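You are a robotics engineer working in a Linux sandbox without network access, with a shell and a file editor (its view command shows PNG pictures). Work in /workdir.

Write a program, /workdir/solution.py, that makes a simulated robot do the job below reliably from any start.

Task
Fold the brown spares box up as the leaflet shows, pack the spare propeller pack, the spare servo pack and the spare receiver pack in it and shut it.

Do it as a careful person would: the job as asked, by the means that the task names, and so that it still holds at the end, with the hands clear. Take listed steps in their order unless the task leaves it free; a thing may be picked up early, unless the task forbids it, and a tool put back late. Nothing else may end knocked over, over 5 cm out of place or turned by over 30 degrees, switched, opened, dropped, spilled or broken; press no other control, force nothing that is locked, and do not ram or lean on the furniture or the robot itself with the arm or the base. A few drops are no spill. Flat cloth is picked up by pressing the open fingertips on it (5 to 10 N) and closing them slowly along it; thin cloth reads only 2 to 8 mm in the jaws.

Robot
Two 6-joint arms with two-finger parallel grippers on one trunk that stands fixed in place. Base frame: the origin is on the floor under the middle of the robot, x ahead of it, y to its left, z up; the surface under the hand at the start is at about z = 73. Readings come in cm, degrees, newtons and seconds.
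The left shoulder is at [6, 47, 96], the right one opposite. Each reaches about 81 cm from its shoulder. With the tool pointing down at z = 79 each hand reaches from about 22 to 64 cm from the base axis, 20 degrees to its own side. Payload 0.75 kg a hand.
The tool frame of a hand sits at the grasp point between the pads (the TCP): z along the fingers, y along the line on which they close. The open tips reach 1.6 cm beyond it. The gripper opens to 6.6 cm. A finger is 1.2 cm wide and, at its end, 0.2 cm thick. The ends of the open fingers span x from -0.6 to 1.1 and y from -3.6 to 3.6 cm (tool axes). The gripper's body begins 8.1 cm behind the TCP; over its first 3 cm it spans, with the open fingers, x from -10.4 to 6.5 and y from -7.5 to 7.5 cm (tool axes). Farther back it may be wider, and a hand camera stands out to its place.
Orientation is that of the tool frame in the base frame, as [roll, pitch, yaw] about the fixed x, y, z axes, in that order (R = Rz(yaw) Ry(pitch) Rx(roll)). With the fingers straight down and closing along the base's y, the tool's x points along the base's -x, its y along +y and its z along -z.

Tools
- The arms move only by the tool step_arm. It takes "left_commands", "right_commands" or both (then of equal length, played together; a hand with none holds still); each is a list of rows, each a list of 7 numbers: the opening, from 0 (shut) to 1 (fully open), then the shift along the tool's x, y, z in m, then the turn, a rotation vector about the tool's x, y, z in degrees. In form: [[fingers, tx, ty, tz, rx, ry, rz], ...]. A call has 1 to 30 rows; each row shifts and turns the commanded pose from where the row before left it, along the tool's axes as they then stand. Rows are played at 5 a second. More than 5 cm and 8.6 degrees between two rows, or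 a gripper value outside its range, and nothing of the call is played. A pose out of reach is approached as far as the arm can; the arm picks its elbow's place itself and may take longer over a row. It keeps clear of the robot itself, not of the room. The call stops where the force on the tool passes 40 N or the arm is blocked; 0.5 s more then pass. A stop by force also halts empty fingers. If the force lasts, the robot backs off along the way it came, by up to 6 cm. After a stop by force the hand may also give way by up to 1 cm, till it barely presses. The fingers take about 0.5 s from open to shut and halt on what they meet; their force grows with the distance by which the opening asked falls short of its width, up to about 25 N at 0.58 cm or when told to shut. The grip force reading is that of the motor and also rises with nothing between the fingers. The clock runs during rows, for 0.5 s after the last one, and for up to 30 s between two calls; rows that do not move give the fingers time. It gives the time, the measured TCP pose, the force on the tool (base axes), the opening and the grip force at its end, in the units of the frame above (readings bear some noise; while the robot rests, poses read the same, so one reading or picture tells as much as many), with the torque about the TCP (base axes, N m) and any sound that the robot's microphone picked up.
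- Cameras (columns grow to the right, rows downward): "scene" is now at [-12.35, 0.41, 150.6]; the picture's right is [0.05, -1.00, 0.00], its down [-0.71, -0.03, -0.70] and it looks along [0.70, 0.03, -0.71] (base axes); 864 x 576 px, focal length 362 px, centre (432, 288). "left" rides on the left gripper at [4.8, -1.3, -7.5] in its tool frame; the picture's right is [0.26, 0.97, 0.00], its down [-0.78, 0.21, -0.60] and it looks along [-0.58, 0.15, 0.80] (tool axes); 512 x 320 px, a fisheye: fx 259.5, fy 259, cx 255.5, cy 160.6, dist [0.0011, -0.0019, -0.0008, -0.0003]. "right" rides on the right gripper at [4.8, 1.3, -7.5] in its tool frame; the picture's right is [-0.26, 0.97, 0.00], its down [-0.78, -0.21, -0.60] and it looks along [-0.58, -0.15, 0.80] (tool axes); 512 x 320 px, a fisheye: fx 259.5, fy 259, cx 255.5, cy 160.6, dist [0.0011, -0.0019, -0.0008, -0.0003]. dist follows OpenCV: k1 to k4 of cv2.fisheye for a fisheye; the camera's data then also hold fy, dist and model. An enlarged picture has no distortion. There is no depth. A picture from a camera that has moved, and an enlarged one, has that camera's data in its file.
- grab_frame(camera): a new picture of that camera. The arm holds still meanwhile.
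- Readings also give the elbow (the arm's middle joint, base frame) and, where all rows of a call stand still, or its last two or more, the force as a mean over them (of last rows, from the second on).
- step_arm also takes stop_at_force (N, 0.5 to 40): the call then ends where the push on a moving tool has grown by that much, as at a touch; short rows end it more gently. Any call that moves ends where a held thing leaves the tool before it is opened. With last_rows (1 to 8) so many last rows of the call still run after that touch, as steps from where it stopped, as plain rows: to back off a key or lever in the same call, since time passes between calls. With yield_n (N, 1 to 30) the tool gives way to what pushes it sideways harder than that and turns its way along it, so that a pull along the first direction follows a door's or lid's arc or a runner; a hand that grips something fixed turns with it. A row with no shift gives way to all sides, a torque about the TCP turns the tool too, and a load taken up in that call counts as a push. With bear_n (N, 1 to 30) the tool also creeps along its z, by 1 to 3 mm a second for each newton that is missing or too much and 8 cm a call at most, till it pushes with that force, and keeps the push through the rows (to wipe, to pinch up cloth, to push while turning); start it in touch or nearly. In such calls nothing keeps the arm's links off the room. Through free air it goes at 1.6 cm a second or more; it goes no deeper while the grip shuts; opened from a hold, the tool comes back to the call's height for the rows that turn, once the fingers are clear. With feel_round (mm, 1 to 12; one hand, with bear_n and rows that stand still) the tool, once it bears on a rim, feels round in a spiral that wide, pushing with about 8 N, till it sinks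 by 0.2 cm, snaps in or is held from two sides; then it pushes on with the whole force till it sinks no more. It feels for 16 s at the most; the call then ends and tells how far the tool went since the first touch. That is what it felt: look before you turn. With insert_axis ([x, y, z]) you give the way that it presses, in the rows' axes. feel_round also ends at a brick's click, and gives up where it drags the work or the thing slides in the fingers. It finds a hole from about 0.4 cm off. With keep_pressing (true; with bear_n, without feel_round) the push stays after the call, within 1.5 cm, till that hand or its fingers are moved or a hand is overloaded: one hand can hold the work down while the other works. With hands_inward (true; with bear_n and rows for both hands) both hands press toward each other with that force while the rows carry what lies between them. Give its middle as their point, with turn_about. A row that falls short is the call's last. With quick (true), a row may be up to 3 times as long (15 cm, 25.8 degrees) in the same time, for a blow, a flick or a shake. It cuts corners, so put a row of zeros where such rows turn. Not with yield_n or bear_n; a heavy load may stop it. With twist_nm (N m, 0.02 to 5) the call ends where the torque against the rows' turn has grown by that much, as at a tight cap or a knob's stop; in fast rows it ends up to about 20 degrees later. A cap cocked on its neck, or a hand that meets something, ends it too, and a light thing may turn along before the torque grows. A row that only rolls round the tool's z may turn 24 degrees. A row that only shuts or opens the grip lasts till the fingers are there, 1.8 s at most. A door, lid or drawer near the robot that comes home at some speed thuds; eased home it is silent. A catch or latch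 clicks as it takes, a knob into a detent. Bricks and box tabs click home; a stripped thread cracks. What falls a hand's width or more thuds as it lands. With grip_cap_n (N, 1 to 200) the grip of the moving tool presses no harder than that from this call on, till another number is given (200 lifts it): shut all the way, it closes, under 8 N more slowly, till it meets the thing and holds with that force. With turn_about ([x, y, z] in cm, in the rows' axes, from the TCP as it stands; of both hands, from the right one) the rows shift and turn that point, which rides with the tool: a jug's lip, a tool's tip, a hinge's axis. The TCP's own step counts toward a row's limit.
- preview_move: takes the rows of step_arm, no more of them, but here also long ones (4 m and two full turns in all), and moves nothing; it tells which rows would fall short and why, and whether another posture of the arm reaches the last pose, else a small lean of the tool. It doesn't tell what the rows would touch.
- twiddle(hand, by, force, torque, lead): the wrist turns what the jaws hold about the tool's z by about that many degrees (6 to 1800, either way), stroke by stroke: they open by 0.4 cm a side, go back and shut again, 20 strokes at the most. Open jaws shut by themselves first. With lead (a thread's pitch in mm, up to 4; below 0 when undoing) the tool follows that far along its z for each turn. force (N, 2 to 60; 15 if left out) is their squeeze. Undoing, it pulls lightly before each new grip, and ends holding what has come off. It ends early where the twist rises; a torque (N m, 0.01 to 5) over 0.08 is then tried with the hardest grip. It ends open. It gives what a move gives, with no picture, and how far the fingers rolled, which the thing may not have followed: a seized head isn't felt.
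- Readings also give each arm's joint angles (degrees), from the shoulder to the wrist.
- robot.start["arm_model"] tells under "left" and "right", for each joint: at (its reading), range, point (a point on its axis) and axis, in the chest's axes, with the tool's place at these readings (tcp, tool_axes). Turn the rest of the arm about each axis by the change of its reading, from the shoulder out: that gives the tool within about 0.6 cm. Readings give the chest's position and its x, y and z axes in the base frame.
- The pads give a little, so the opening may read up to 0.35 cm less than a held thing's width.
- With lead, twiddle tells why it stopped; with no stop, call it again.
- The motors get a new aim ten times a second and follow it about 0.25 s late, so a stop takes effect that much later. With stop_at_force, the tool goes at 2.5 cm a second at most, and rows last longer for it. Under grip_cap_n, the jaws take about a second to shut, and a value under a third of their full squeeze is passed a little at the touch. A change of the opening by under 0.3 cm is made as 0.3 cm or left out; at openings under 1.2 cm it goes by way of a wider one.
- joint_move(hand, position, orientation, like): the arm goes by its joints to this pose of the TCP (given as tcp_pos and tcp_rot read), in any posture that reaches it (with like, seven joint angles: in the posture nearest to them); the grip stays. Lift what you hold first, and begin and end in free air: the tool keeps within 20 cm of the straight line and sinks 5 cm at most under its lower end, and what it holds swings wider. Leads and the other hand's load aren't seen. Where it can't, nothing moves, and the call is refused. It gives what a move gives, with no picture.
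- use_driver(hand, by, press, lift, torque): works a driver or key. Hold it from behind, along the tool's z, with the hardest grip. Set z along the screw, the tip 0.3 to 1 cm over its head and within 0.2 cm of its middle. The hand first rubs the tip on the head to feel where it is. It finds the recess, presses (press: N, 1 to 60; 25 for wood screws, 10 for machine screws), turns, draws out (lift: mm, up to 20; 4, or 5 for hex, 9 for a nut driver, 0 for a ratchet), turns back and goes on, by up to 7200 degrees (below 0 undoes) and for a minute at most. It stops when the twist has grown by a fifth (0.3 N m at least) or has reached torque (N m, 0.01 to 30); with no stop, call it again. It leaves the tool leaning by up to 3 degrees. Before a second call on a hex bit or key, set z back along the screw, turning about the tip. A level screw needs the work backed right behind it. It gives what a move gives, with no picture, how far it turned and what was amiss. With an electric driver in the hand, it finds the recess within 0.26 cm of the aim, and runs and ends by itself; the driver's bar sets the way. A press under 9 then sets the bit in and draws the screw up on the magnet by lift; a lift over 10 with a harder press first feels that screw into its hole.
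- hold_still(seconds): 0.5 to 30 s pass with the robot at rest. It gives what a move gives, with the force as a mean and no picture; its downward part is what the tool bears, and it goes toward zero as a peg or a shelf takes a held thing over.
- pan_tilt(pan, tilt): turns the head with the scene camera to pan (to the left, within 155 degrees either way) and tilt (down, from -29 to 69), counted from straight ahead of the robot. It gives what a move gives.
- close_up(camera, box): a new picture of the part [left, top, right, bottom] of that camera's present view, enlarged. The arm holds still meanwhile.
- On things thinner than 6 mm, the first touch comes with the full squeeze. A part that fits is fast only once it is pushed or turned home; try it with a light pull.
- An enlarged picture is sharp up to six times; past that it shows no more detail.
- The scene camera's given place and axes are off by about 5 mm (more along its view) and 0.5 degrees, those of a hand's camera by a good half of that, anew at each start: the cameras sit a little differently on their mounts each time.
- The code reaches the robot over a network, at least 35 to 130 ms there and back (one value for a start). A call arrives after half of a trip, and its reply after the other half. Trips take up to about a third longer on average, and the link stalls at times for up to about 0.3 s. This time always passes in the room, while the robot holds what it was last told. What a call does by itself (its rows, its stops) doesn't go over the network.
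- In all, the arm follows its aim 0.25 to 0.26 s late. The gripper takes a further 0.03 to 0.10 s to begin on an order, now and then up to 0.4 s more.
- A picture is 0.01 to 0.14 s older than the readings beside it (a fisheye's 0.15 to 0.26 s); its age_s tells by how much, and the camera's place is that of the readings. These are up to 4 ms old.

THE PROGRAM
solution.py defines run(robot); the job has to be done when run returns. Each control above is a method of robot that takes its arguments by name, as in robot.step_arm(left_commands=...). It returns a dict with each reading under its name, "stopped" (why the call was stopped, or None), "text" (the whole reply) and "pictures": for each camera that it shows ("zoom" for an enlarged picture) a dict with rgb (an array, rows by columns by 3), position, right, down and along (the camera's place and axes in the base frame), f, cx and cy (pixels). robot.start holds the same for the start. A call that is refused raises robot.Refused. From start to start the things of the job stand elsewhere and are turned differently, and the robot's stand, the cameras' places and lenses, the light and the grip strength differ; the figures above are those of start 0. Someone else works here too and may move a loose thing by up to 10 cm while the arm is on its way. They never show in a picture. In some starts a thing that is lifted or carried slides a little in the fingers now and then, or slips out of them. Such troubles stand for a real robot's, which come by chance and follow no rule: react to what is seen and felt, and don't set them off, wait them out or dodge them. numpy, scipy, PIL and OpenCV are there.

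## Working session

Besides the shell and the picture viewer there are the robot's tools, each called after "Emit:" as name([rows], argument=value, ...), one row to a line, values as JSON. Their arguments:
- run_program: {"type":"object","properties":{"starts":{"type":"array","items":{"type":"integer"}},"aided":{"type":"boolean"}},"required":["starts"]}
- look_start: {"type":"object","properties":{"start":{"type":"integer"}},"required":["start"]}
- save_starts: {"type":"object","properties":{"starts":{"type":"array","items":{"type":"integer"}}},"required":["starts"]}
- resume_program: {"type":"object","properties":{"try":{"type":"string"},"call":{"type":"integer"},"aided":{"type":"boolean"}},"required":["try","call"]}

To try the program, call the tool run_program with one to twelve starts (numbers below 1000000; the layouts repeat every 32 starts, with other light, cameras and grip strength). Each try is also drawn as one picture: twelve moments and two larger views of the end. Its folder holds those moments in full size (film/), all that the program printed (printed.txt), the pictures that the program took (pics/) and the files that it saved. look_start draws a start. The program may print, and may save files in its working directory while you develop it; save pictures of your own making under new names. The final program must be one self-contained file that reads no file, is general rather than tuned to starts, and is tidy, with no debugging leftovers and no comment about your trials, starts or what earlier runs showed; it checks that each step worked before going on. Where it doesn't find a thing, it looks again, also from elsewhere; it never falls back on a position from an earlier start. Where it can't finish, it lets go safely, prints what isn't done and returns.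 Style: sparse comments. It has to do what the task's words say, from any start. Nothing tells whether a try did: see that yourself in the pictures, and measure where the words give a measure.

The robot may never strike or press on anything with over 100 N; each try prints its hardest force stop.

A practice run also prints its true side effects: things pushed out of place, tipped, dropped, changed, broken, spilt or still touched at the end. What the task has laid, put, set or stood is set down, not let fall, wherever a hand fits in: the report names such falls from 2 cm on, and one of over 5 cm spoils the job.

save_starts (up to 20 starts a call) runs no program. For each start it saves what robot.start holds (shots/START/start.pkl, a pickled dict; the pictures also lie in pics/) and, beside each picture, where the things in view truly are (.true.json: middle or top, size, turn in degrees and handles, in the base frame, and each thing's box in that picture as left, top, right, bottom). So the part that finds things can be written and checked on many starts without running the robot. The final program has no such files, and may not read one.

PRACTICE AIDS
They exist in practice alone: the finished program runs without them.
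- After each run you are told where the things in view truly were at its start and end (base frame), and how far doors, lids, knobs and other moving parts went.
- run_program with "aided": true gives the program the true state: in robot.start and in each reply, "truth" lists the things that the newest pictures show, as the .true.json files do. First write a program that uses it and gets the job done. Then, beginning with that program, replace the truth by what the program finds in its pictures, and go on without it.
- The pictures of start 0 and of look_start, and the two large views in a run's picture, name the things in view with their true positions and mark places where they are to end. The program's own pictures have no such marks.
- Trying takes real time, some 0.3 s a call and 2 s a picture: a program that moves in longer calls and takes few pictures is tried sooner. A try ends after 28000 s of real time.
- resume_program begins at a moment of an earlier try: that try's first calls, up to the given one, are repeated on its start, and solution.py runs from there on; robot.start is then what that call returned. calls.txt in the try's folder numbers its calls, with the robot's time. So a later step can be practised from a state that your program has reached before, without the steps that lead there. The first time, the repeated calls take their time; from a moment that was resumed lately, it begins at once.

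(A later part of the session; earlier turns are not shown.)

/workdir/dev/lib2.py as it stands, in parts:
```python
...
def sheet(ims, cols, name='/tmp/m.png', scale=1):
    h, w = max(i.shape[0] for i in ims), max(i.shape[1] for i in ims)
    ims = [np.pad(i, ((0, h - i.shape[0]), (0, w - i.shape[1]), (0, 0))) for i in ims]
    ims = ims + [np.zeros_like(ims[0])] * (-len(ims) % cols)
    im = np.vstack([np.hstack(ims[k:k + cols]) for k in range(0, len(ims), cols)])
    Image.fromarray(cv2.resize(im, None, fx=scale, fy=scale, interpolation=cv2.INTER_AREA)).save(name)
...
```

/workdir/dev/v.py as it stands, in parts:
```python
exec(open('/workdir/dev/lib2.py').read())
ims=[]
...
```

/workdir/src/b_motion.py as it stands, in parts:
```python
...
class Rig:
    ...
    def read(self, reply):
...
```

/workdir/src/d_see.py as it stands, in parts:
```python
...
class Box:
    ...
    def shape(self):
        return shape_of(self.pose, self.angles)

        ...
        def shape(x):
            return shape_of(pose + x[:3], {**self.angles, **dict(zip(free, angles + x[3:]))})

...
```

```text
truly, at the end (base frame, cm): brown spares box middle [36.8, 3.7, 73.1], turned 172.0 degrees; brown spares box inside top [36.8, 3.5, 73.3], turned 172.0 degrees; brown spares box wall top middle [38.1, 12.4, 77.9], turned to 83.7 degrees (shut 90.0, open 0.0); brown spares box front wall middle [38.2, 12.8, 75.5], turned to 89.4 degrees (shut 90.0, open 0.0); brown spares box inner wall middle [38.1, 12.1, 75.6], turned to 95.4 degrees (shut 90.0, open 0.0); brown spares box lid flap middle [38.0, 11.6, 75.6], turned to 85.9 degrees (shut 90.0, open 0.0); brown spares box right side middle [28.3, 4.9, 75.5], turned to 90.3 degrees (shut 90.0, open 0.0)
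truly, parts that move: brown spares box right back ear turns from 90 (shut) to 0 (open) degrees: 0 at the start, -48.3 to 159.7 on the way, 89.4 at the end; brown spares box back wall turns from 90 (shut) to 0 (open) degrees: -0 at the start, -0.4 to 90.6 on the way, 87.4 at the end; brown spares box right lid wing turns from 90 (shut) to 0 (open) degrees: 0 at the start, 0 to 155.1 on the way, 92.8 at the end; brown spares box lid turns from 90 (shut) to 0 (open) degrees: 0 at the start, -7.3 to 93.8 on the way, 93.8 at the end; brown spares box inner wall turns from 90 (shut) to 0 (open) degrees: 0 at the start, 0 to 110.4 on the way, 95.4 at the end; brown spares box left lid wing turns from 90 (shut) to 0 (open) degrees: 0 at the start, -0.1 to 154.3 on the way, 92.3 at the end; brown spares box wall top turns from 90 (shut) to 0 (open) degrees: -0 at the start, -0 to 89 on the way, 83.7 at the end; brown spares box left back ear turns from 90 (shut) to 0 (open) degrees: 0 at the start, -33.6 to 158.4 on the way, 89.4 at the end
The box is folded, packed and shut.

start 298: the program ran to its end; ended at 880 s after 488 calls; force stops 0; side effects: none; picture: runs/123_start298/film.png
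truly, at the start (base frame, cm): brown spares box middle [36.4, 16.9, 73.1], turned -178.0 degrees; spare propeller pack middle [36.6, -31.2, 73.9], turned -150.0 degrees; brown spares box inside top [36.4, 16.7, 73.3], turned -178.0 degrees; spare servo pack middle [32.2, 42.9, 74.0], turned 57.0 degrees; spare receiver pack middle [53.1, 39.2, 74.0], turned 140.0 degrees; brown spares box right back ear middle [25.8, 5.1, 73.1], turned to 0.0 degrees (shut 90.0, open 0.0); brown spares box right lid wing middle [27.1, -6.3, 73.1], turned to 0.0 degrees (shut 90.0, open 0.0); brown spares box inner wall middle [35.9, 33.7, 73.1], turned to 0.0 degrees (shut 90.0, open 0.0); brown spares box back wall middle [36.7, 5.3, 73.1], turned to -0.0 degrees (shut 90.0, open 0.0); brown spares box lid middle [37.1, -5.6, 73.1], turned to 0.0 degrees (shut 90.0, open 0.0); brown spares box wall top middle [36.0, 31.1, 73.1], turned to -0.0 degrees (shut 90.0, open 0.0); brown spares box front wall middle [36.1, 28.4, 73.1], turned to -0.0 degrees (shut 90.0, open 0.0); brown spares box left front ear middle [47.1, 28.9, 73.1], turned to -0.0 degrees (shut 90.0, open 0.0); brown spares box right side middle [25.4, 16.5, 73.1], turned to 0.0 degrees (shut 90.0, open 0.0); brown spares box lid flap middle [37.4, -16.2, 73.1], turned to 0.0 degrees (shut 90.0, open 0.0); brown spares box left lid wing middle [47.1, -5.7, 73.1], turned to 0.0 degrees (shut 90.0, open 0.0)
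truly, at the end (base frame, cm): brown spares box middle [36.4, 3.8, 73.1], turned 173.0 degrees; brown spares box inside top [36.4, 3.6, 73.3], turned 173.0 degrees; brown spares box wall top middle [37.5, 12.6, 77.9], turned to 86.0 degrees (shut 90.0, open 0.0); brown spares box front wall middle [37.5, 12.9, 75.5], turned to 89.4 degrees (shut 90.0, open 0.0); brown spares box inner wall middle [37.4, 12.2, 75.6], turned to 93.2 degrees (shut 90.0, open 0.0); brown spares box lid flap middle [37.4, 11.7, 75.4], turned to 85.3 degrees (shut 90.0, open 0.0)
truly, parts that move: brown spares box right back ear turns from 90 (shut) to 0 (open) degrees: 0 at the start, -34.2 to 159.6 on the way, 89.4 at the end; brown spares box right lid wing turns from 90 (shut) to 0 (open) degrees: 0 at the start, 0 to 154.2 on the way, 92.2 at the end; brown spares box inner wall turns from 90 (shut) to 0 (open) degrees: 0 at the start, 0 to 106 on the way, 93.2 at the end; brown spares box back wall turns from 90 (shut) to 0 (open) degrees: -0 at the start, -0.1 to 90.6 on the way, 87.4 at the end; brown spares box lid turns from 90 (shut) to 0 (open) degrees: 0 at the start, -7.5 to 94.4 on the way, 94.4 at the end; brown spares box wall top turns from 90 (shut) to 0 (open) degrees: -0 at the start, -0 to 90.1 on the way, 86 at the end; brown spares box front wall turns from 90 (shut) to 0 (open) degrees: -0 at the start, -0 to 90.6 on the way, 89.4 at the end; brown spares box left front ear turns from 90 (shut) to 0 (open) degrees: -0 at the start, -38.7 to 159.3 on the way, 89.6 at the end
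The box is folded, packed and shut.
```

```bash
cd /workdir; ls runs/123_start246 runs/123_start246/film; ls runs/123_start246/pics | tail -24; for d in runs/123_*; do echo $d; cat $d/printed.txt; done; grep -n "def sheet" -A14 dev/lib2.py
```

```text
runs/123_start246:
calls.txt
film
film.png
pics
printed.txt
solution.py

runs/123_start246/film:
00_0s.png
01_39s.png
02_81s.png
03_118s.png
04_167s.png
05_233s.png
06_291s.png
07_406s.png
08_560s.png
09_699s.png
10_819s.png
11_930s.png
539_zoom.json
539_zoom.png
542_zoom.json
542_zoom.png
543_left.json
543_left.png
544_right.json
544_right.png
549_zoom.json
549_zoom.png
550_left.json
550_left.png
552_zoom.json
552_zoom.png
553_left.json
553_left.png
566_zoom.json
566_zoom.png
567_left.json
567_left.png
572_zoom.json
572_zoom.png
573_zoom.json
573_zoom.png
runs/123_start246
The box is folded, packed and shut.
runs/123_start262
The box is folded, packed and shut.
runs/123_start265
The box is folded, packed and shut.
runs/123_start269
The box is folded, packed and shut.
runs/123_start273
The box is folded, packed and shut.
runs/123_start277
The box is folded, packed and shut.
runs/123_start280
The box is folded, packed and shut.
runs/123_start282
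The box is folded, packed and shut.
runs/123_start284
The box is folded, packed and shut.
runs/123_start287
The box is folded, packed and shut.
runs/123_start290
The box is folded, packed and shut.
runs/123_start298
The box is folded, packed and shut.
6:def sheet(ims, cols, name='/tmp/m.png', scale=1):
7-    h, w = max(i.shape[0] for i in ims), max(i.shape[1] for i in ims)
8-    ims = [np.pad(i, ((0, h - i.shape[0]), (0, w - i.shape[1]), (0, 0))) for i in ims]
9-    ims = ims + [np.zeros_like(ims[0])] * (-len(ims) % cols)
10-    im = np.vstack([np.hstack(ims[k:k + cols]) for k in range(0, len(ims), cols)])
11-    Image.fromarray(cv2.resize(im, None, fx=scale, fy=scale, interpolation=cv2.INTER_AREA)).save(name)
12-def draw(e):
13-    im = e.view.rgb.astype(np.uint8).copy()
14-    im[e.view.hidden > 0, 2] = 110
15-    for p, ok, d in zip(e.uv, e.seen, e.dashed):
16-        cv2.circle(im, tuple(np.round(p).astype(int).tolist()), 1, ((0, 255, 255) if d else (0, 255, 0)) if ok else (255, 0, 0), -1)
17-    return im
18-def truth_of(k):
19-    T = {}
20-    for c in ('left', 'right', 'scene'):
```

View /workdir/runs/123_start284/film.png

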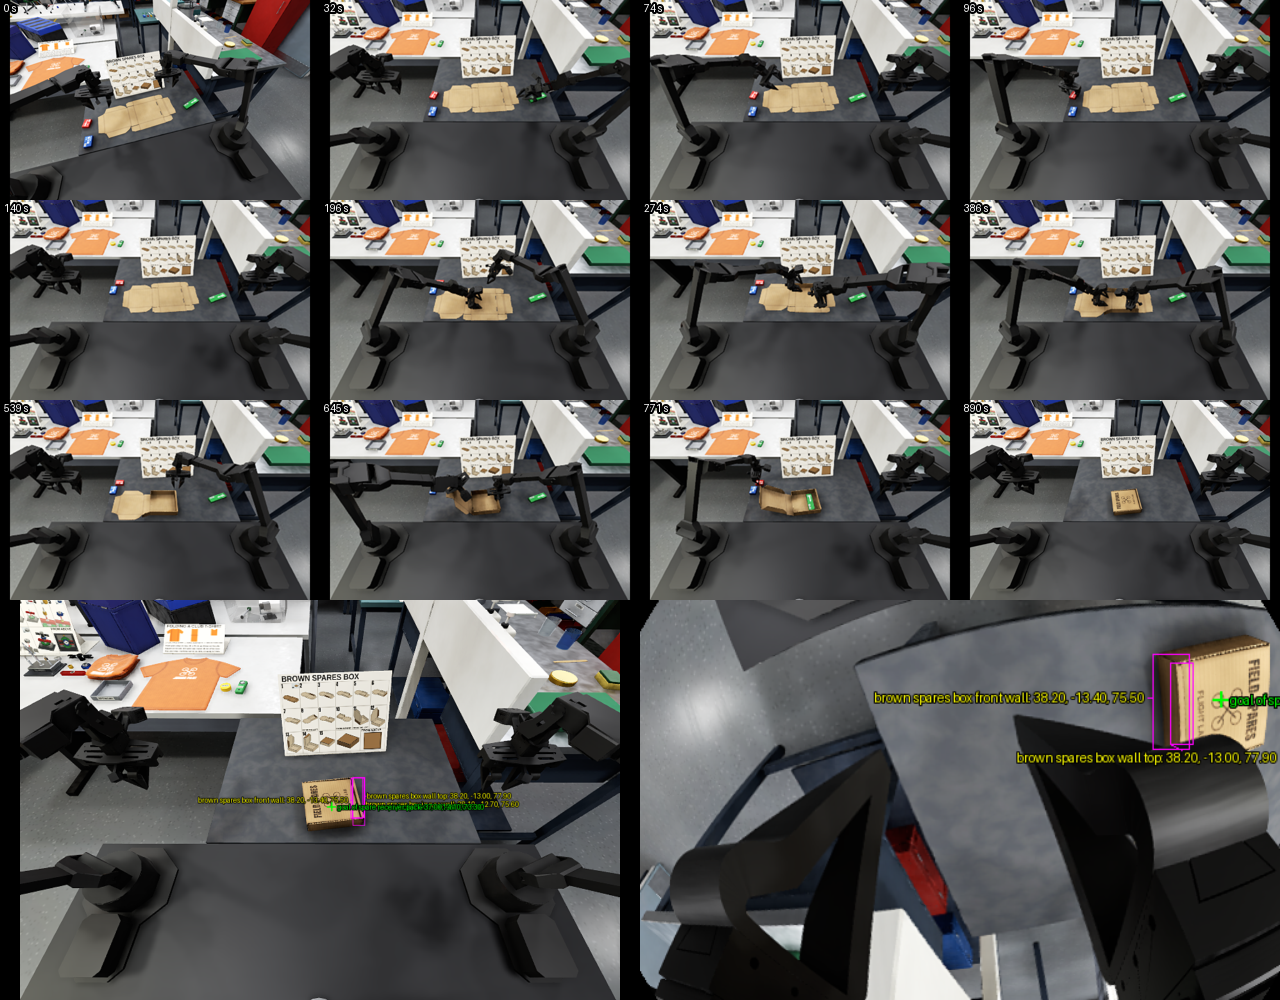

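```bash
cd /workdir && python3 - <<'EOF'
exec(open('/workdir/dev/lib2.py').read())
import glob, os
ends, packed = [], []
for d in sorted(glob.glob('runs/123_start*')):
    z = sorted(glob.glob(d + '/pics/*_zoom.png'), key=lambda p: int(os.path.basename(p).split('_')[0]))
    def lab(p, crop=None):
        im = np.array(Image.open(p).convert('RGB'))
        if crop:
            h, w = im.shape[:2]
            im = im[int(h*crop[1]):int(h*crop[3]), int(w*crop[0]):int(w*crop[2])]
        im = cv2.resize(im, (400, 267), interpolation=cv2.INTER_AREA)
        cv2.putText(im, d[-3:] + ' ' + os.path.basename(p)[:3], (4, 18), 0, .6, (255, 255, 0), 2)
        return im
    ends.append(lab(z[-2]))
    # last overview with all three packs in the open tray: the zoom before the hands' first look at the lid
    hands = sorted(int(os.path.basename(p).split('_')[0]) for p in glob.glob(d + '/pics/*_right.png'))
    both = [k for k in hands if os.path.exists(f'{d}/pics/{k-1:03d}_left.png') or os.path.exists(f'{d}/pics/{k+1:03d}_left.png')]
    k = max(both)
    before = [p for p in z if int(os.path.basename(p).split('_')[0]) < k]
    packed.append(lab(before[-1]))
sheet(ends, 4, '/tmp/ends.png')
sheet(packed, 4, '/tmp/packed.png')
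EOF
```

```text
(no output)
```

View /tmp/ends.png

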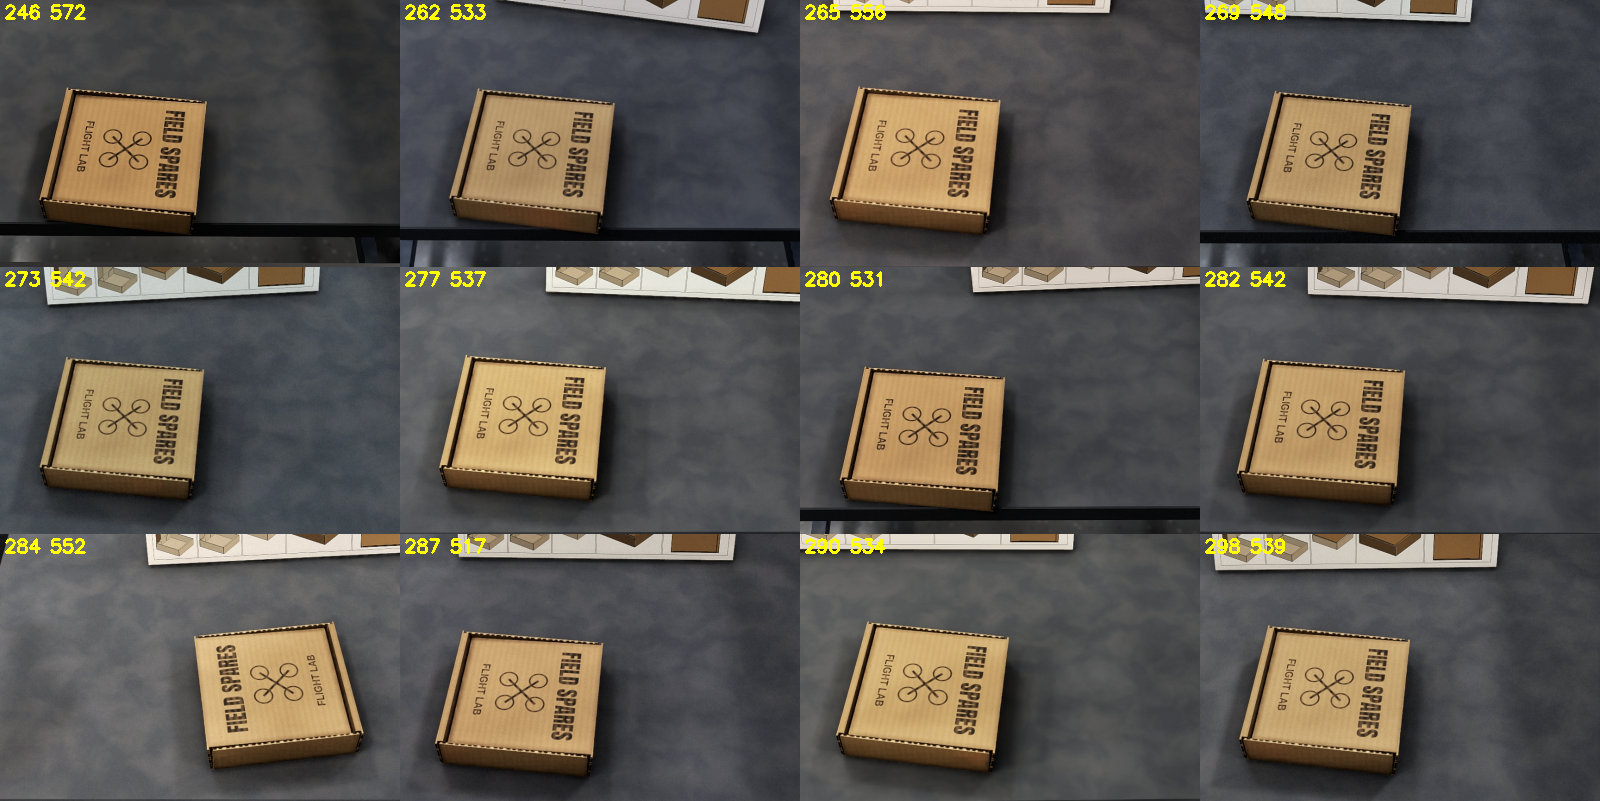

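View /tmp/packed.png

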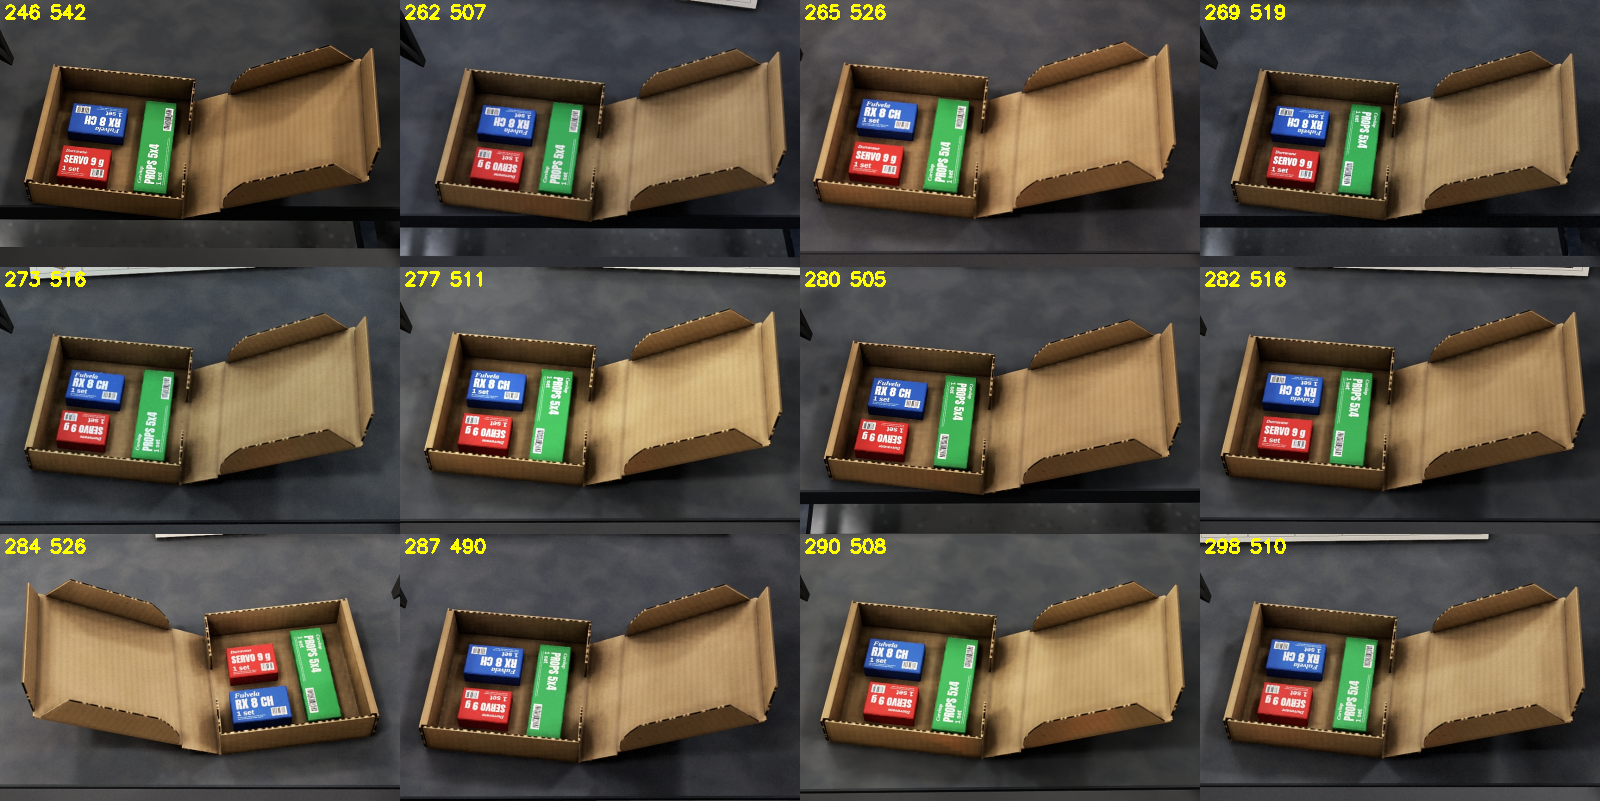

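```bash
cd /workdir; cmp solution.py bak/sol_123.py && echo same
```

```text
same
```

Emit:
run_program(starts=[320,321,323,324,325,327,328,331,338,340,347,350])

```text
start 320: the program ran to its end; ended at 874 s after 493 calls; force stops 0; side effects: none; picture: runs/124_start320/film.png
truly, at the start (base frame, cm): brown spares box middle [49.1, 5.0, 73.1], turned 174.0 degrees; spare propeller pack middle [37.2, -32.2, 73.9], turned 152.0 degrees; brown spares box inside top [49.1, 4.9, 73.3], turned 174.0 degrees; spare servo pack middle [36.1, 38.9, 74.0], turned -114.0 degrees; spare receiver pack middle [63.3, 33.6, 74.0], turned 33.0 degrees; brown spares box right back ear middle [37.0, -5.2, 73.1], turned to 0.0 degrees (shut 90.0, open 0.0); brown spares box right lid wing middle [36.7, -16.7, 73.1], turned to 0.0 degrees (shut 90.0, open 0.0); brown spares box right side middle [38.1, 6.2, 73.1], turned to 0.0 degrees (shut 90.0, open 0.0); brown spares box back wall middle [47.9, -6.4, 73.1], turned to -0.0 degrees (shut 90.0, open 0.0); brown spares box right front ear middle [39.4, 17.8, 73.1], turned to -0.0 degrees (shut 90.0, open 0.0); brown spares box lid middle [46.8, -17.4, 73.1], turned to 0.0 degrees (shut 90.0, open 0.0); brown spares box inner wall middle [50.8, 21.8, 73.1], turned to 0.0 degrees (shut 90.0, open 0.0); brown spares box wall top middle [50.6, 19.2, 73.1], turned to -0.0 degrees (shut 90.0, open 0.0); brown spares box front wall middle [50.3, 16.5, 73.1], turned to -0.0 degrees (shut 90.0, open 0.0); brown spares box lid flap middle [45.7, -27.9, 73.1], turned to 0.0 degrees (shut 90.0, open 0.0); brown spares box left back ear middle [58.8, -7.5, 73.1], turned to 0.0 degrees (shut 90.0, open 0.0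)
truly, at the end (base frame, cm): brown spares box middle [37.3, 3.7, 73.1], turned 172.0 degrees; brown spares box inside top [37.3, 3.5, 73.3], turned 172.0 degrees; brown spares box right front ear middle [32.9, 13.3, 75.5], turned to 89.6 degrees (shut 90.0, open 0.0); brown spares box wall top middle [38.6, 12.5, 77.9], turned to 85.9 degrees (shut 90.0, open 0.0); brown spares box front wall middle [38.6, 12.8, 75.5], turned to 89.4 degrees (shut 90.0, open 0.0); brown spares box inner wall middle [38.5, 12.1, 75.6], turned to 93.3 degrees (shut 90.0, open 0.0); brown spares box lid flap middle [38.5, 11.6, 75.4], turned to 85.3 degrees (shut 90.0, open 0.0)
truly, parts that move: brown spares box right back ear turns from 90 (shut) to 0 (open) degrees: 0 at the start, -40.1 to 159.2 on the way, 89.4 at the end; brown spares box right lid wing turns from 90 (shut) to 0 (open) degrees: 0 at the start, -0.2 to 154.2 on the way, 92.1 at the end; brown spares box right side turns from 90 (shut) to 0 (open) degrees: 0 at the start, 0 to 150.1 on the way, 89.9 at the end; brown spares box back wall turns from 90 (shut) to 0 (open) degrees: -0 at the start, -0.2 to 90.6 on the way, 87.4 at the end; brown spares box right front ear turns from 90 (shut) to 0 (open) degrees: -0 at the start, -40.1 to 160 on the way, 89.6 at the end; brown spares box lid turns from 90 (shut) to 0 (open) degrees: 0 at the start, -6.8 to 94.4 on the way, 94.4 at the end; brown spares box inner wall turns from 90 (shut) to 0 (open) degrees: 0 at the start, 0 to 107.7 on the way, 93.3 at the end; brown spares box wall top turns from 90 (shut) to 0 (open) degrees: -0 at the start, -0 to 89.8 on the way, 85.9 at the end
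The box is folded, packed and shut.

start 321: the program ran to its end; ended at 845 s after 485 calls; force stops 0; side effects: none; picture: runs/124_start321/film.png
truly, at the start (base frame, cm): brown spares box middle [43.8, 7.8, 73.1], turned -174.0 degrees; spare propeller pack middle [42.7, -34.8, 73.9], turned -165.0 degrees; brown spares box inside top [43.8, 7.7, 73.3], turned -174.0 degrees; spare servo pack middle [37.0, 32.9, 74.0], turned 39.0 degrees; spare receiver pack middle [47.2, 41.4, 74.0], turned 45.0 degrees; brown spares box right back ear middle [34.0, -4.7, 73.1], turned to 0.0 degrees (shut 90.0, open 0.0); brown spares box back wall middle [44.9, -3.6, 73.1], turned to -0.0 degrees (shut 90.0, open 0.0); brown spares box right side middle [32.8, 6.7, 73.1], turned to 0.0 degrees (shut 90.0, open 0.0); brown spares box right lid wing middle [36.1, -15.9, 73.1], turned to 0.0 degrees (shut 90.0, open 0.0); brown spares box lid middle [46.0, -14.6, 73.1], turned to 0.0 degrees (shut 90.0, open 0.0); brown spares box left back ear middle [55.9, -2.5, 73.1], turned to 0.0 degrees (shut 90.0, open 0.0); brown spares box right front ear middle [31.7, 18.4, 73.1], turned to -0.0 degrees (shut 90.0, open 0.0); brown spares box inner wall middle [42.1, 24.6, 73.1], turned to 0.0 degrees (shut 90.0, open 0.0); brown spares box wall top middle [42.4, 22.0, 73.1], turned to -0.0 degrees (shut 90.0, open 0.0); brown spares box front wall middle [42.6, 19.3, 73.1], turned to -0.0 degrees (shut 90.0, open 0.0); brown spares box left lid wing middle [56.1, -13.9, 73.1], turned to 0.0 degrees (shut 90.0, open 0.0)
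truly, at the end (base frame, cm): brown spares box middle [37.2, 4.0, 73.1], turned 173.0 degrees; brown spares box inside top [37.2, 3.8, 73.3], turned 173.0 degrees; brown spares box wall top middle [38.3, 12.7, 77.9], turned to 83.2 degrees (shut 90.0, open 0.0); brown spares box front wall middle [38.3, 13.1, 75.5], turned to 89.4 degrees (shut 90.0, open 0.0); brown spares box inner wall middle [38.2, 12.4, 75.6], turned to 95.9 degrees (shut 90.0, open 0.0); brown spares box lid flap middle [38.2, 11.9, 75.4], turned to 85.4 degrees (shut 90.0, open 0.0); brown spares box right side middle [28.6, 5.0, 75.5], turned to 90.5 degrees (shut 90.0, open 0.0)
truly, parts that move: brown spares box right back ear turns from 90 (shut) to 0 (open) degrees: 0 at the start, -40.2 to 160.1 on the way, 89.4 at the end; brown spares box back wall turns from 90 (shut) to 0 (open) degrees: -0 at the start, -0.1 to 90.6 on the way, 87.4 at the end; brown spares box right side turns from 90 (shut) to 0 (open) degrees: 0 at the start, 0 to 150.1 on the way, 90.5 at the end; brown spares box right lid wing turns from 90 (shut) to 0 (open) degrees: 0 at the start, -0.3 to 154.9 on the way, 92.6 at the end; brown spares box lid turns from 90 (shut) to 0 (open) degrees: 0 at the start, -7.2 to 94.3 on the way, 94.3 at the end; brown spares box left back ear turns from 90 (shut) to 0 (open) degrees: 0 at the start, -35.6 to 159.6 on the way, 89.4 at the end; brown spares box right front ear turns from 90 (shut) to 0 (open) degrees: -0 at the start, -40.2 to 159.9 on the way, 89.6 at the end; brown spares box inner wall turns from 90 (shut) to 0 (open) degrees: 0 at the start, -1.3 to 110.5 on the way, 95.9 at the end
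The box is folded, packed and shut.

start 323: the program ran to its end; ended at 892 s after 498 calls; force stops 0; side effects: none; picture: runs/124_start323/film.png
truly, at the start (base frame, cm): brown spares box middle [45.8, -3.4, 73.1], turned 170.0 degrees; spare propeller pack middle [37.9, -44.9, 73.9], turned -85.0 degrees; brown spares box inside top [45.8, -3.6, 73.3], turned 170.0 degrees; spare servo pack middle [35.3, 30.6, 74.0], turned -88.0 degrees; spare receiver pack middle [63.0, 29.0, 74.0], turned -71.0 degrees; brown spares box right front ear middle [37.1, 10.1, 73.1], turned to -0.0 degrees (shut 90.0, open 0.0); brown spares box inner wall middle [48.9, 13.2, 73.1], turned to 0.0 degrees (shut 90.0, open 0.0); brown spares box wall top middle [48.4, 10.6, 73.1], turned to -0.0 degrees (shut 90.0, open 0.0); brown spares box front wall middle [47.9, 8.0, 73.1], turned to -0.0 degrees (shut 90.0, open 0.0); brown spares box right back ear middle [33.0, -12.7, 73.1], turned to 0.0 degrees (shut 90.0, open 0.0); brown spares box back wall middle [43.8, -14.7, 73.1], turned to -0.0 degrees (shut 90.0, open 0.0); brown spares box right lid wing middle [31.9, -24.1, 73.1], turned to 0.0 degrees (shut 90.0, open 0.0); brown spares box lid middle [41.8, -25.6, 73.1], turned to 0.0 degrees (shut 90.0, open 0.0); brown spares box right side middle [35.0, -1.4, 73.1], turned to 0.0 degrees (shut 90.0, open 0.0); brown spares box left back ear middle [54.6, -16.6, 73.1], turned to 0.0 degrees (shut 90.0, open 0.0); brown spares box left lid wing middle [51.6, -27.7, 73.1], turned to 0.0 degrees (shut 90.0, open 0.0)
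truly, at the end (base frame, cm): brown spares box middle [36.9, 4.0, 73.1], turned 174.0 degrees; brown spares box inside top [36.9, 3.8, 73.3], turned 174.0 degrees; brown spares box right front ear middle [32.1, 13.4, 75.5], turned to 89.6 degrees (shut 90.0, open 0.0); brown spares box wall top middle [37.8, 12.8, 77.9], turned to 84.6 degrees (shut 90.0, open 0.0); brown spares box front wall middle [37.9, 13.1, 75.5], turned to 89.4 degrees (shut 90.0, open 0.0); brown spares box inner wall middle [37.8, 12.4, 75.6], turned to 94.5 degrees (shut 90.0, open 0.0); brown spares box lid flap middle [37.7, 11.9, 75.4], turned to 85.6 degrees (shut 90.0, open 0.0)
truly, parts that move: brown spares box right front ear turns from 90 (shut) to 0 (open) degrees: -0 at the start, -48.3 to 159.3 on the way, 89.6 at the end; brown spares box inner wall turns from 90 (shut) to 0 (open) degrees: 0 at the start, 0 to 105.5 on the way, 94.5 at the end; brown spares box wall top turns from 90 (shut) to 0 (open) degrees: -0 at the start, -0 to 94.1 on the way, 84.6 at the end; brown spares box front wall turns from 90 (shut) to 0 (open) degrees: -0 at the start, -0 to 90.6 on the way, 89.4 at the end; brown spares box right back ear turns from 90 (shut) to 0 (open) degrees: 0 at the start, -48.3 to 159.7 on the way, 91.2 at the end; brown spares box back wall turns from 90 (shut) to 0 (open) degrees: -0 at the start, -0.4 to 90.6 on the way, 87.7 at the end; brown spares box right lid wing turns from 90 (shut) to 0 (open) degrees: 0 at the start, -0.4 to 155 on the way, 92.8 at the end; brown spares box lid turns from 90 (shut) to 0 (open) degrees: 0 at the start, -6.9 to 94.1 on the way, 94.1 at the end
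The box is folded, packed and shut.

start 324: the program ran to its end; ended at 893 s after 517 calls; force stops 0; side effects: none; picture: runs/124_start324/film.png
truly, at the start (base frame, cm): brown spares box middle [42.9, -5.6, 73.1], turned -162.0 degrees; spare propeller pack middle [31.2, -31.4, 73.9], turned -58.0 degrees; brown spares box inside top [43.0, -5.7, 73.3], turned -162.0 degrees; spare servo pack middle [32.3, 23.9, 74.0], turned 156.0 degrees; spare receiver pack middle [48.7, 22.0, 74.0], turned -69.0 degrees; brown spares box inner wall middle [37.6, 10.4, 73.1], turned to 0.0 degrees (shut 90.0, open 0.0); brown spares box wall top middle [38.4, 7.9, 73.1], turned to -0.0 degrees (shut 90.0, open 0.0); brown spares box front wall middle [39.3, 5.4, 73.1], turned to -0.0 degrees (shut 90.0, open 0.0); brown spares box right side middle [32.4, -9.0, 73.1], turned to 0.0 degrees (shut 90.0, open 0.0); brown spares box right front ear middle [28.8, 2.1, 73.1], turned to -0.0 degrees (shut 90.0, open 0.0); brown spares box right back ear middle [36.1, -19.9, 73.1], turned to 0.0 degrees (shut 90.0, open 0.0); brown spares box back wall middle [46.5, -16.5, 73.1], turned to -0.0 degrees (shut 90.0, open 0.0); brown spares box left front ear middle [49.7, 9.0, 73.1], turned to -0.0 degrees (shut 90.0, open 0.0); brown spares box right lid wing middle [40.6, -30.4, 73.1], turned to 0.0 degrees (shut 90.0, open 0.0); brown spares box left side middle [53.4, -2.1, 73.1], turned to 0.0 degrees (shut 90.0, open 0.0); brown spares box lid middle [50.0, -27.0, 73.1], turned to 0.0 degrees (shut 90.0, open 0.0)
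truly, at the end (base frame, cm): brown spares box middle [37.2, 4.0, 73.1], turned 173.0 degrees; brown spares box inside top [37.2, 3.9, 73.3], turned 173.0 degrees; brown spares box wall top middle [38.3, 12.8, 77.9], turned to 84.2 degrees (shut 90.0, open 0.0); brown spares box front wall middle [38.3, 13.1, 75.5], turned to 89.4 degrees (shut 90.0, open 0.0); brown spares box inner wall middle [38.3, 12.4, 75.6], turned to 94.8 degrees (shut 90.0, open 0.0); brown spares box lid flap middle [38.2, 12.0, 75.4], turned to 85.4 degrees (shut 90.0, open 0.0)
truly, parts that move: brown spares box inner wall turns from 90 (shut) to 0 (open) degrees: 0 at the start, 0 to 110.5 on the way, 94.8 at the end; brown spares box wall top turns from 90 (shut) to 0 (open) degrees: -0 at the start, -0 to 90 on the way, 84.2 at the end; brown spares box front wall turns from 90 (shut) to 0 (open) degrees: -0 at the start, -0 to 90.6 on the way, 89.4 at the end; brown spares box right side turns from 90 (shut) to 0 (open) degrees: 0 at the start, 0 to 151.2 on the way, 90.2 at the end; brown spares box right front ear turns from 90 (shut) to 0 (open) degrees: -0 at the start, -43.6 to 159.3 on the way, 89.6 at the end; brown spares box right back ear turns from 90 (shut) to 0 (open) degrees: 0 at the start, -43.6 to 159.8 on the way, 89.4 at the end; brown spares box back wall turns from 90 (shut) to 0 (open) degrees: -0 at the start, -0.2 to 90.6 on the way, 87.4 at the end; brown spares box left front ear turns from 90 (shut) to 0 (open) degrees: -0 at the start, -33.4 to 159.1 on the way, 89.6 at the end
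The box is folded, packed and shut.

start 325: the program ran to its end; ended at 915 s after 519 calls; force stops 0; side effects: none; picture: runs/124_start325/film.png
truly, at the start (base frame, cm): brown spares box middle [47.0, 7.8, 73.1], turned 153.0 degrees; spare propeller pack middle [55.0, -29.5, 73.9], turned 85.0 degrees; brown spares box inside top [46.9, 7.6, 73.3], turned 153.0 degrees; spare servo pack middle [43.6, 37.8, 74.0], turned -170.0 degrees; spare receiver pack middle [34.1, 28.4, 74.0], turned 25.0 degrees; brown spares box back wall middle [41.7, -2.5, 73.1], turned to -0.0 degrees (shut 90.0, open 0.0); brown spares box right back ear middle [32.0, 2.6, 73.1], turned to 0.0 degrees (shut 90.0, open 0.0); brown spares box right lid wing middle [27.6, -7.9, 73.1], turned to 0.0 degrees (shut 90.0, open 0.0); brown spares box lid middle [36.7, -12.3, 73.1], turned to 0.0 degrees (shut 90.0, open 0.0); brown spares box right front ear middle [42.6, 23.3, 73.1], turned to -0.0 degrees (shut 90.0, open 0.0); brown spares box right side middle [37.2, 12.8, 73.1], turned to 0.0 degrees (shut 90.0, open 0.0); brown spares box left back ear middle [51.5, -7.4, 73.1], turned to 0.0 degrees (shut 90.0, open 0.0); brown spares box left lid wing middle [45.5, -17.1, 73.1], turned to 0.0 degrees (shut 90.0, open 0.0); brown spares box lid flap middle [31.9, -21.6, 73.1], turned to 0.0 degrees (shut 90.0, open 0.0); brown spares box front wall middle [52.3, 18.0, 73.1], turned to -0.0 degrees (shut 90.0, open 0.0); brown spares box wall top middle [53.5, 20.4, 73.1], turned to -0.0 degrees (shut 90.0, open 0.0)
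truly, at the end (base frame, cm): brown spares box middle [37.0, 4.3, 73.1], turned 173.0 degrees; brown spares box inside top [37.0, 4.1, 73.3], turned 173.0 degrees; brown spares box wall top middle [38.1, 13.1, 77.9], turned to 83.5 degrees (shut 90.0, open 0.0); brown spares box front wall middle [38.1, 13.4, 75.5], turned to 89.4 degrees (shut 90.0, open 0.0); brown spares box inner wall middle [38.0, 12.7, 75.6], turned to 95.6 degrees (shut 90.0, open 0.0); brown spares box lid flap middle [38.0, 12.3, 75.4], turned to 85.4 degrees (shut 90.0, open 0.0)
truly, parts that move: brown spares box back wall turns from 90 (shut) to 0 (open) degrees: -0 at the start, -0.2 to 90.6 on the way, 87.4 at the end; brown spares box right back ear turns from 90 (shut) to 0 (open) degrees: 0 at the start, -43.3 to 159.6 on the way, 89.4 at the end; brown spares box right lid wing turns from 90 (shut) to 0 (open) degrees: 0 at the start, -0.3 to 154.7 on the way, 92.4 at the end; brown spares box lid turns from 90 (shut) to 0 (open) degrees: 0 at the start, -7.1 to 94.3 on the way, 94.3 at the end; brown spares box right front ear turns from 90 (shut) to 0 (open) degrees: -0 at the start, -43.3 to 158.5 on the way, 89.6 at the end; brown spares box right side turns from 90 (shut) to 0 (open) degrees: 0 at the start, 0 to 151 on the way, 90.3 at the end; brown spares box left back ear turns from 90 (shut) to 0 (open) degrees: 0 at the start, -33.6 to 158.6 on the way, 89.5 at the end; brown spares box left lid wing turns from 90 (shut) to 0 (open) degrees: 0 at the start, 0 to 153.7 on the way, 91.9 at the end
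The box is folded, packed and shut.

start 327: the program ran to its end; ended at 938 s after 505 calls; force stops 0; side effects: none; picture: runs/124_start327/film.png
truly, at the start (base frame, cm): brown spares box middle [44.3, 7.3, 73.1], turned 161.0 degrees; spare propeller pack middle [54.0, -32.3, 73.9], turned 141.0 degrees; brown spares box inside top [44.2, 7.1, 73.3], turned 161.0 degrees; spare servo pack middle [31.0, 34.2, 74.0], turned 143.0 degrees; spare receiver pack middle [46.6, 37.5, 74.0], turned -49.0 degrees; brown spares box lid middle [36.9, -14.0, 73.1], turned to 0.0 degrees (shut 90.0, open 0.0); brown spares box right lid wing middle [27.3, -11.1, 73.1], turned to 0.0 degrees (shut 90.0, open 0.0); brown spares box back wall middle [40.5, -3.6, 73.1], turned to -0.0 degrees (shut 90.0, open 0.0); brown spares box right back ear middle [30.1, 0.0, 73.1], turned to 0.0 degrees (shut 90.0, open 0.0); brown spares box lid flap middle [33.5, -24.0, 73.1], turned to 0.0 degrees (shut 90.0, open 0.0); brown spares box left lid wing middle [46.3, -17.6, 73.1], turned to 0.0 degrees (shut 90.0, open 0.0); brown spares box inner wall middle [49.8, 23.2, 73.1], turned to 0.0 degrees (shut 90.0, open 0.0); brown spares box left back ear middle [50.9, -7.2, 73.1], turned to 0.0 degrees (shut 90.0, open 0.0); brown spares box wall top middle [48.9, 20.7, 73.1], turned to -0.0 degrees (shut 90.0, open 0.0); brown spares box right front ear middle [37.7, 22.0, 73.1], turned to -0.0 degrees (shut 90.0, open 0.0); brown spares box right side middle [33.8, 10.9, 73.1], turned to 0.0 degrees (shut 90.0, open 0.0)
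truly, at the end (base frame, cm): brown spares box middle [36.7, 3.9, 73.1], turned 174.0 degrees; brown spares box inside top [36.7, 3.7, 73.3], turned 174.0 degrees; brown spares box right front ear middle [31.9, 13.3, 75.5], turned to 89.6 degrees (shut 90.0, open 0.0); brown spares box wall top middle [37.6, 12.7, 77.9], turned to 86.7 degrees (shut 90.0, open 0.0); brown spares box front wall middle [37.7, 13.0, 75.5], turned to 89.4 degrees (shut 90.0, open 0.0); brown spares box inner wall middle [37.6, 12.3, 75.6], turned to 92.5 degrees (shut 90.0, open 0.0); brown spares box lid flap middle [37.5, 11.9, 75.4], turned to 85.3 degrees (shut 90.0, open 0.0)
truly, parts that move: brown spares box lid turns from 90 (shut) to 0 (open) degrees: 0 at the start, -6.5 to 94.4 on the way, 94.4 at the end; brown spares box right lid wing turns from 90 (shut) to 0 (open) degrees: 0 at the start, -0.1 to 153.9 on the way, 92 at the end; brown spares box back wall turns from 90 (shut) to 0 (open) degrees: -0 at the start, -0.3 to 90.6 on the way, 87.5 at the end; brown spares box right back ear turns from 90 (shut) to 0 (open) degrees: 0 at the start, -39.9 to 159.8 on the way, 89.4 at the end; brown spares box lid flap turns from 90 (shut) to 0 (open) degrees: 0 at the start, -65.3 to 105.6 on the way, 85.3 at the end; brown spares box left lid wing turns from 90 (shut) to 0 (open) degrees: 0 at the start, -0.1 to 154.9 on the way, 92.5 at the end; brown spares box inner wall turns from 90 (shut) to 0 (open) degrees: 0 at the start, 0 to 109.1 on the way, 92.5 at the end; brown spares box left back ear turns from 90 (shut) to 0 (open) degrees: 0 at the start, -36.8 to 157.8 on the way, 89.4 at the end
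The box is folded, packed and shut.

start 328: the program ran to its end; ended at 894 s after 495 calls; force stops 0; side effects: none; picture: runs/124_start328/film.png
truly, at the start (base frame, cm): brown spares box middle [51.4, 0.9, 73.1], turned -178.0 degrees; spare propeller pack middle [41.4, -40.6, 73.9], turned 21.0 degrees; brown spares box inside top [51.4, 0.7, 73.3], turned -178.0 degrees; spare servo pack middle [44.9, 26.6, 74.0], turned 97.0 degrees; spare receiver pack middle [58.3, 34.3, 74.0], turned 79.0 degrees; brown spares box inner wall middle [50.7, 17.7, 73.1], turned to 0.0 degrees (shut 90.0, open 0.0); brown spares box right front ear middle [39.9, 12.1, 73.1], turned to -0.0 degrees (shut 90.0, open 0.0); brown spares box wall top middle [50.8, 15.1, 73.1], turned to -0.0 degrees (shut 90.0, open 0.0); brown spares box front wall middle [50.9, 12.4, 73.1], turned to -0.0 degrees (shut 90.0, open 0.0); brown spares box right back ear middle [40.9, -11.1, 73.1], turned to 0.0 degrees (shut 90.0, open 0.0); brown spares box right side middle [40.4, 0.4, 73.1], turned to 0.0 degrees (shut 90.0, open 0.0); brown spares box left front ear middle [61.9, 13.1, 73.1], turned to -0.0 degrees (shut 90.0, open 0.0); brown spares box right lid wing middle [42.4, -22.4, 73.1], turned to 0.0 degrees (shut 90.0, open 0.0); brown spares box back wall middle [51.9, -10.7, 73.1], turned to -0.0 degrees (shut 90.0, open 0.0); brown spares box left side middle [62.4, 1.3, 73.1], turned to 0.0 degrees (shut 90.0, open 0.0); brown spares box lid middle [52.4, -21.6, 73.1], turned to 0.0 degrees (shut 90.0, open 0.0)
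truly, at the end (base frame, cm): brown spares box middle [36.7, 3.8, 73.1], turned 172.0 degrees; brown spares box inside top [36.6, 3.6, 73.3], turned 172.0 degrees; brown spares box right front ear middle [32.3, 13.4, 75.5], turned to 89.6 degrees (shut 90.0, open 0.0); brown spares box wall top middle [37.9, 12.6, 77.9], turned to 85.9 degrees (shut 90.0, open 0.0); brown spares box front wall middle [38.0, 12.9, 75.5], turned to 89.4 degrees (shut 90.0, open 0.0); brown spares box inner wall middle [37.9, 12.2, 75.6], turned to 93.2 degrees (shut 90.0, open 0.0); brown spares box lid flap middle [37.8, 11.7, 75.4], turned to 85.3 degrees (shut 90.0, open 0.0)
truly, parts that move: brown spares box inner wall turns from 90 (shut) to 0 (open) degrees: 0 at the start, -0.1 to 109.1 on the way, 93.2 at the end; brown spares box right front ear turns from 90 (shut) to 0 (open) degrees: -0 at the start, -55 to 160.1 on the way, 89.6 at the end; brown spares box wall top turns from 90 (shut) to 0 (open) degrees: -0 at the start, -0.1 to 95.9 on the way, 85.9 at the end; brown spares box front wall turns from 90 (shut) to 0 (open) degrees: -0 at the start, -0.1 to 90.6 on the way, 89.4 at the end; brown spares box right back ear turns from 90 (shut) to 0 (open) degrees: 0 at the start, -54.9 to 159.7 on the way, 89.4 at the end; brown spares box right side turns from 90 (shut) to 0 (open) degrees: 0 at the start, 0 to 154.2 on the way, 90 at the end; brown spares box left front ear turns from 90 (shut) to 0 (open) degrees: -0 at the start, -39.1 to 159.4 on the way, 89.6 at the end; brown spares box right lid wing turns from 90 (shut) to 0 (open) degrees: 0 at the start, 0 to 153.8 on the way, 92 at the end
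The box is folded, packed and shut.

start 331: the program ran to its end; ended at 864 s after 485 calls; force stops 0; side effects: none; picture: runs/124_start331/film.png
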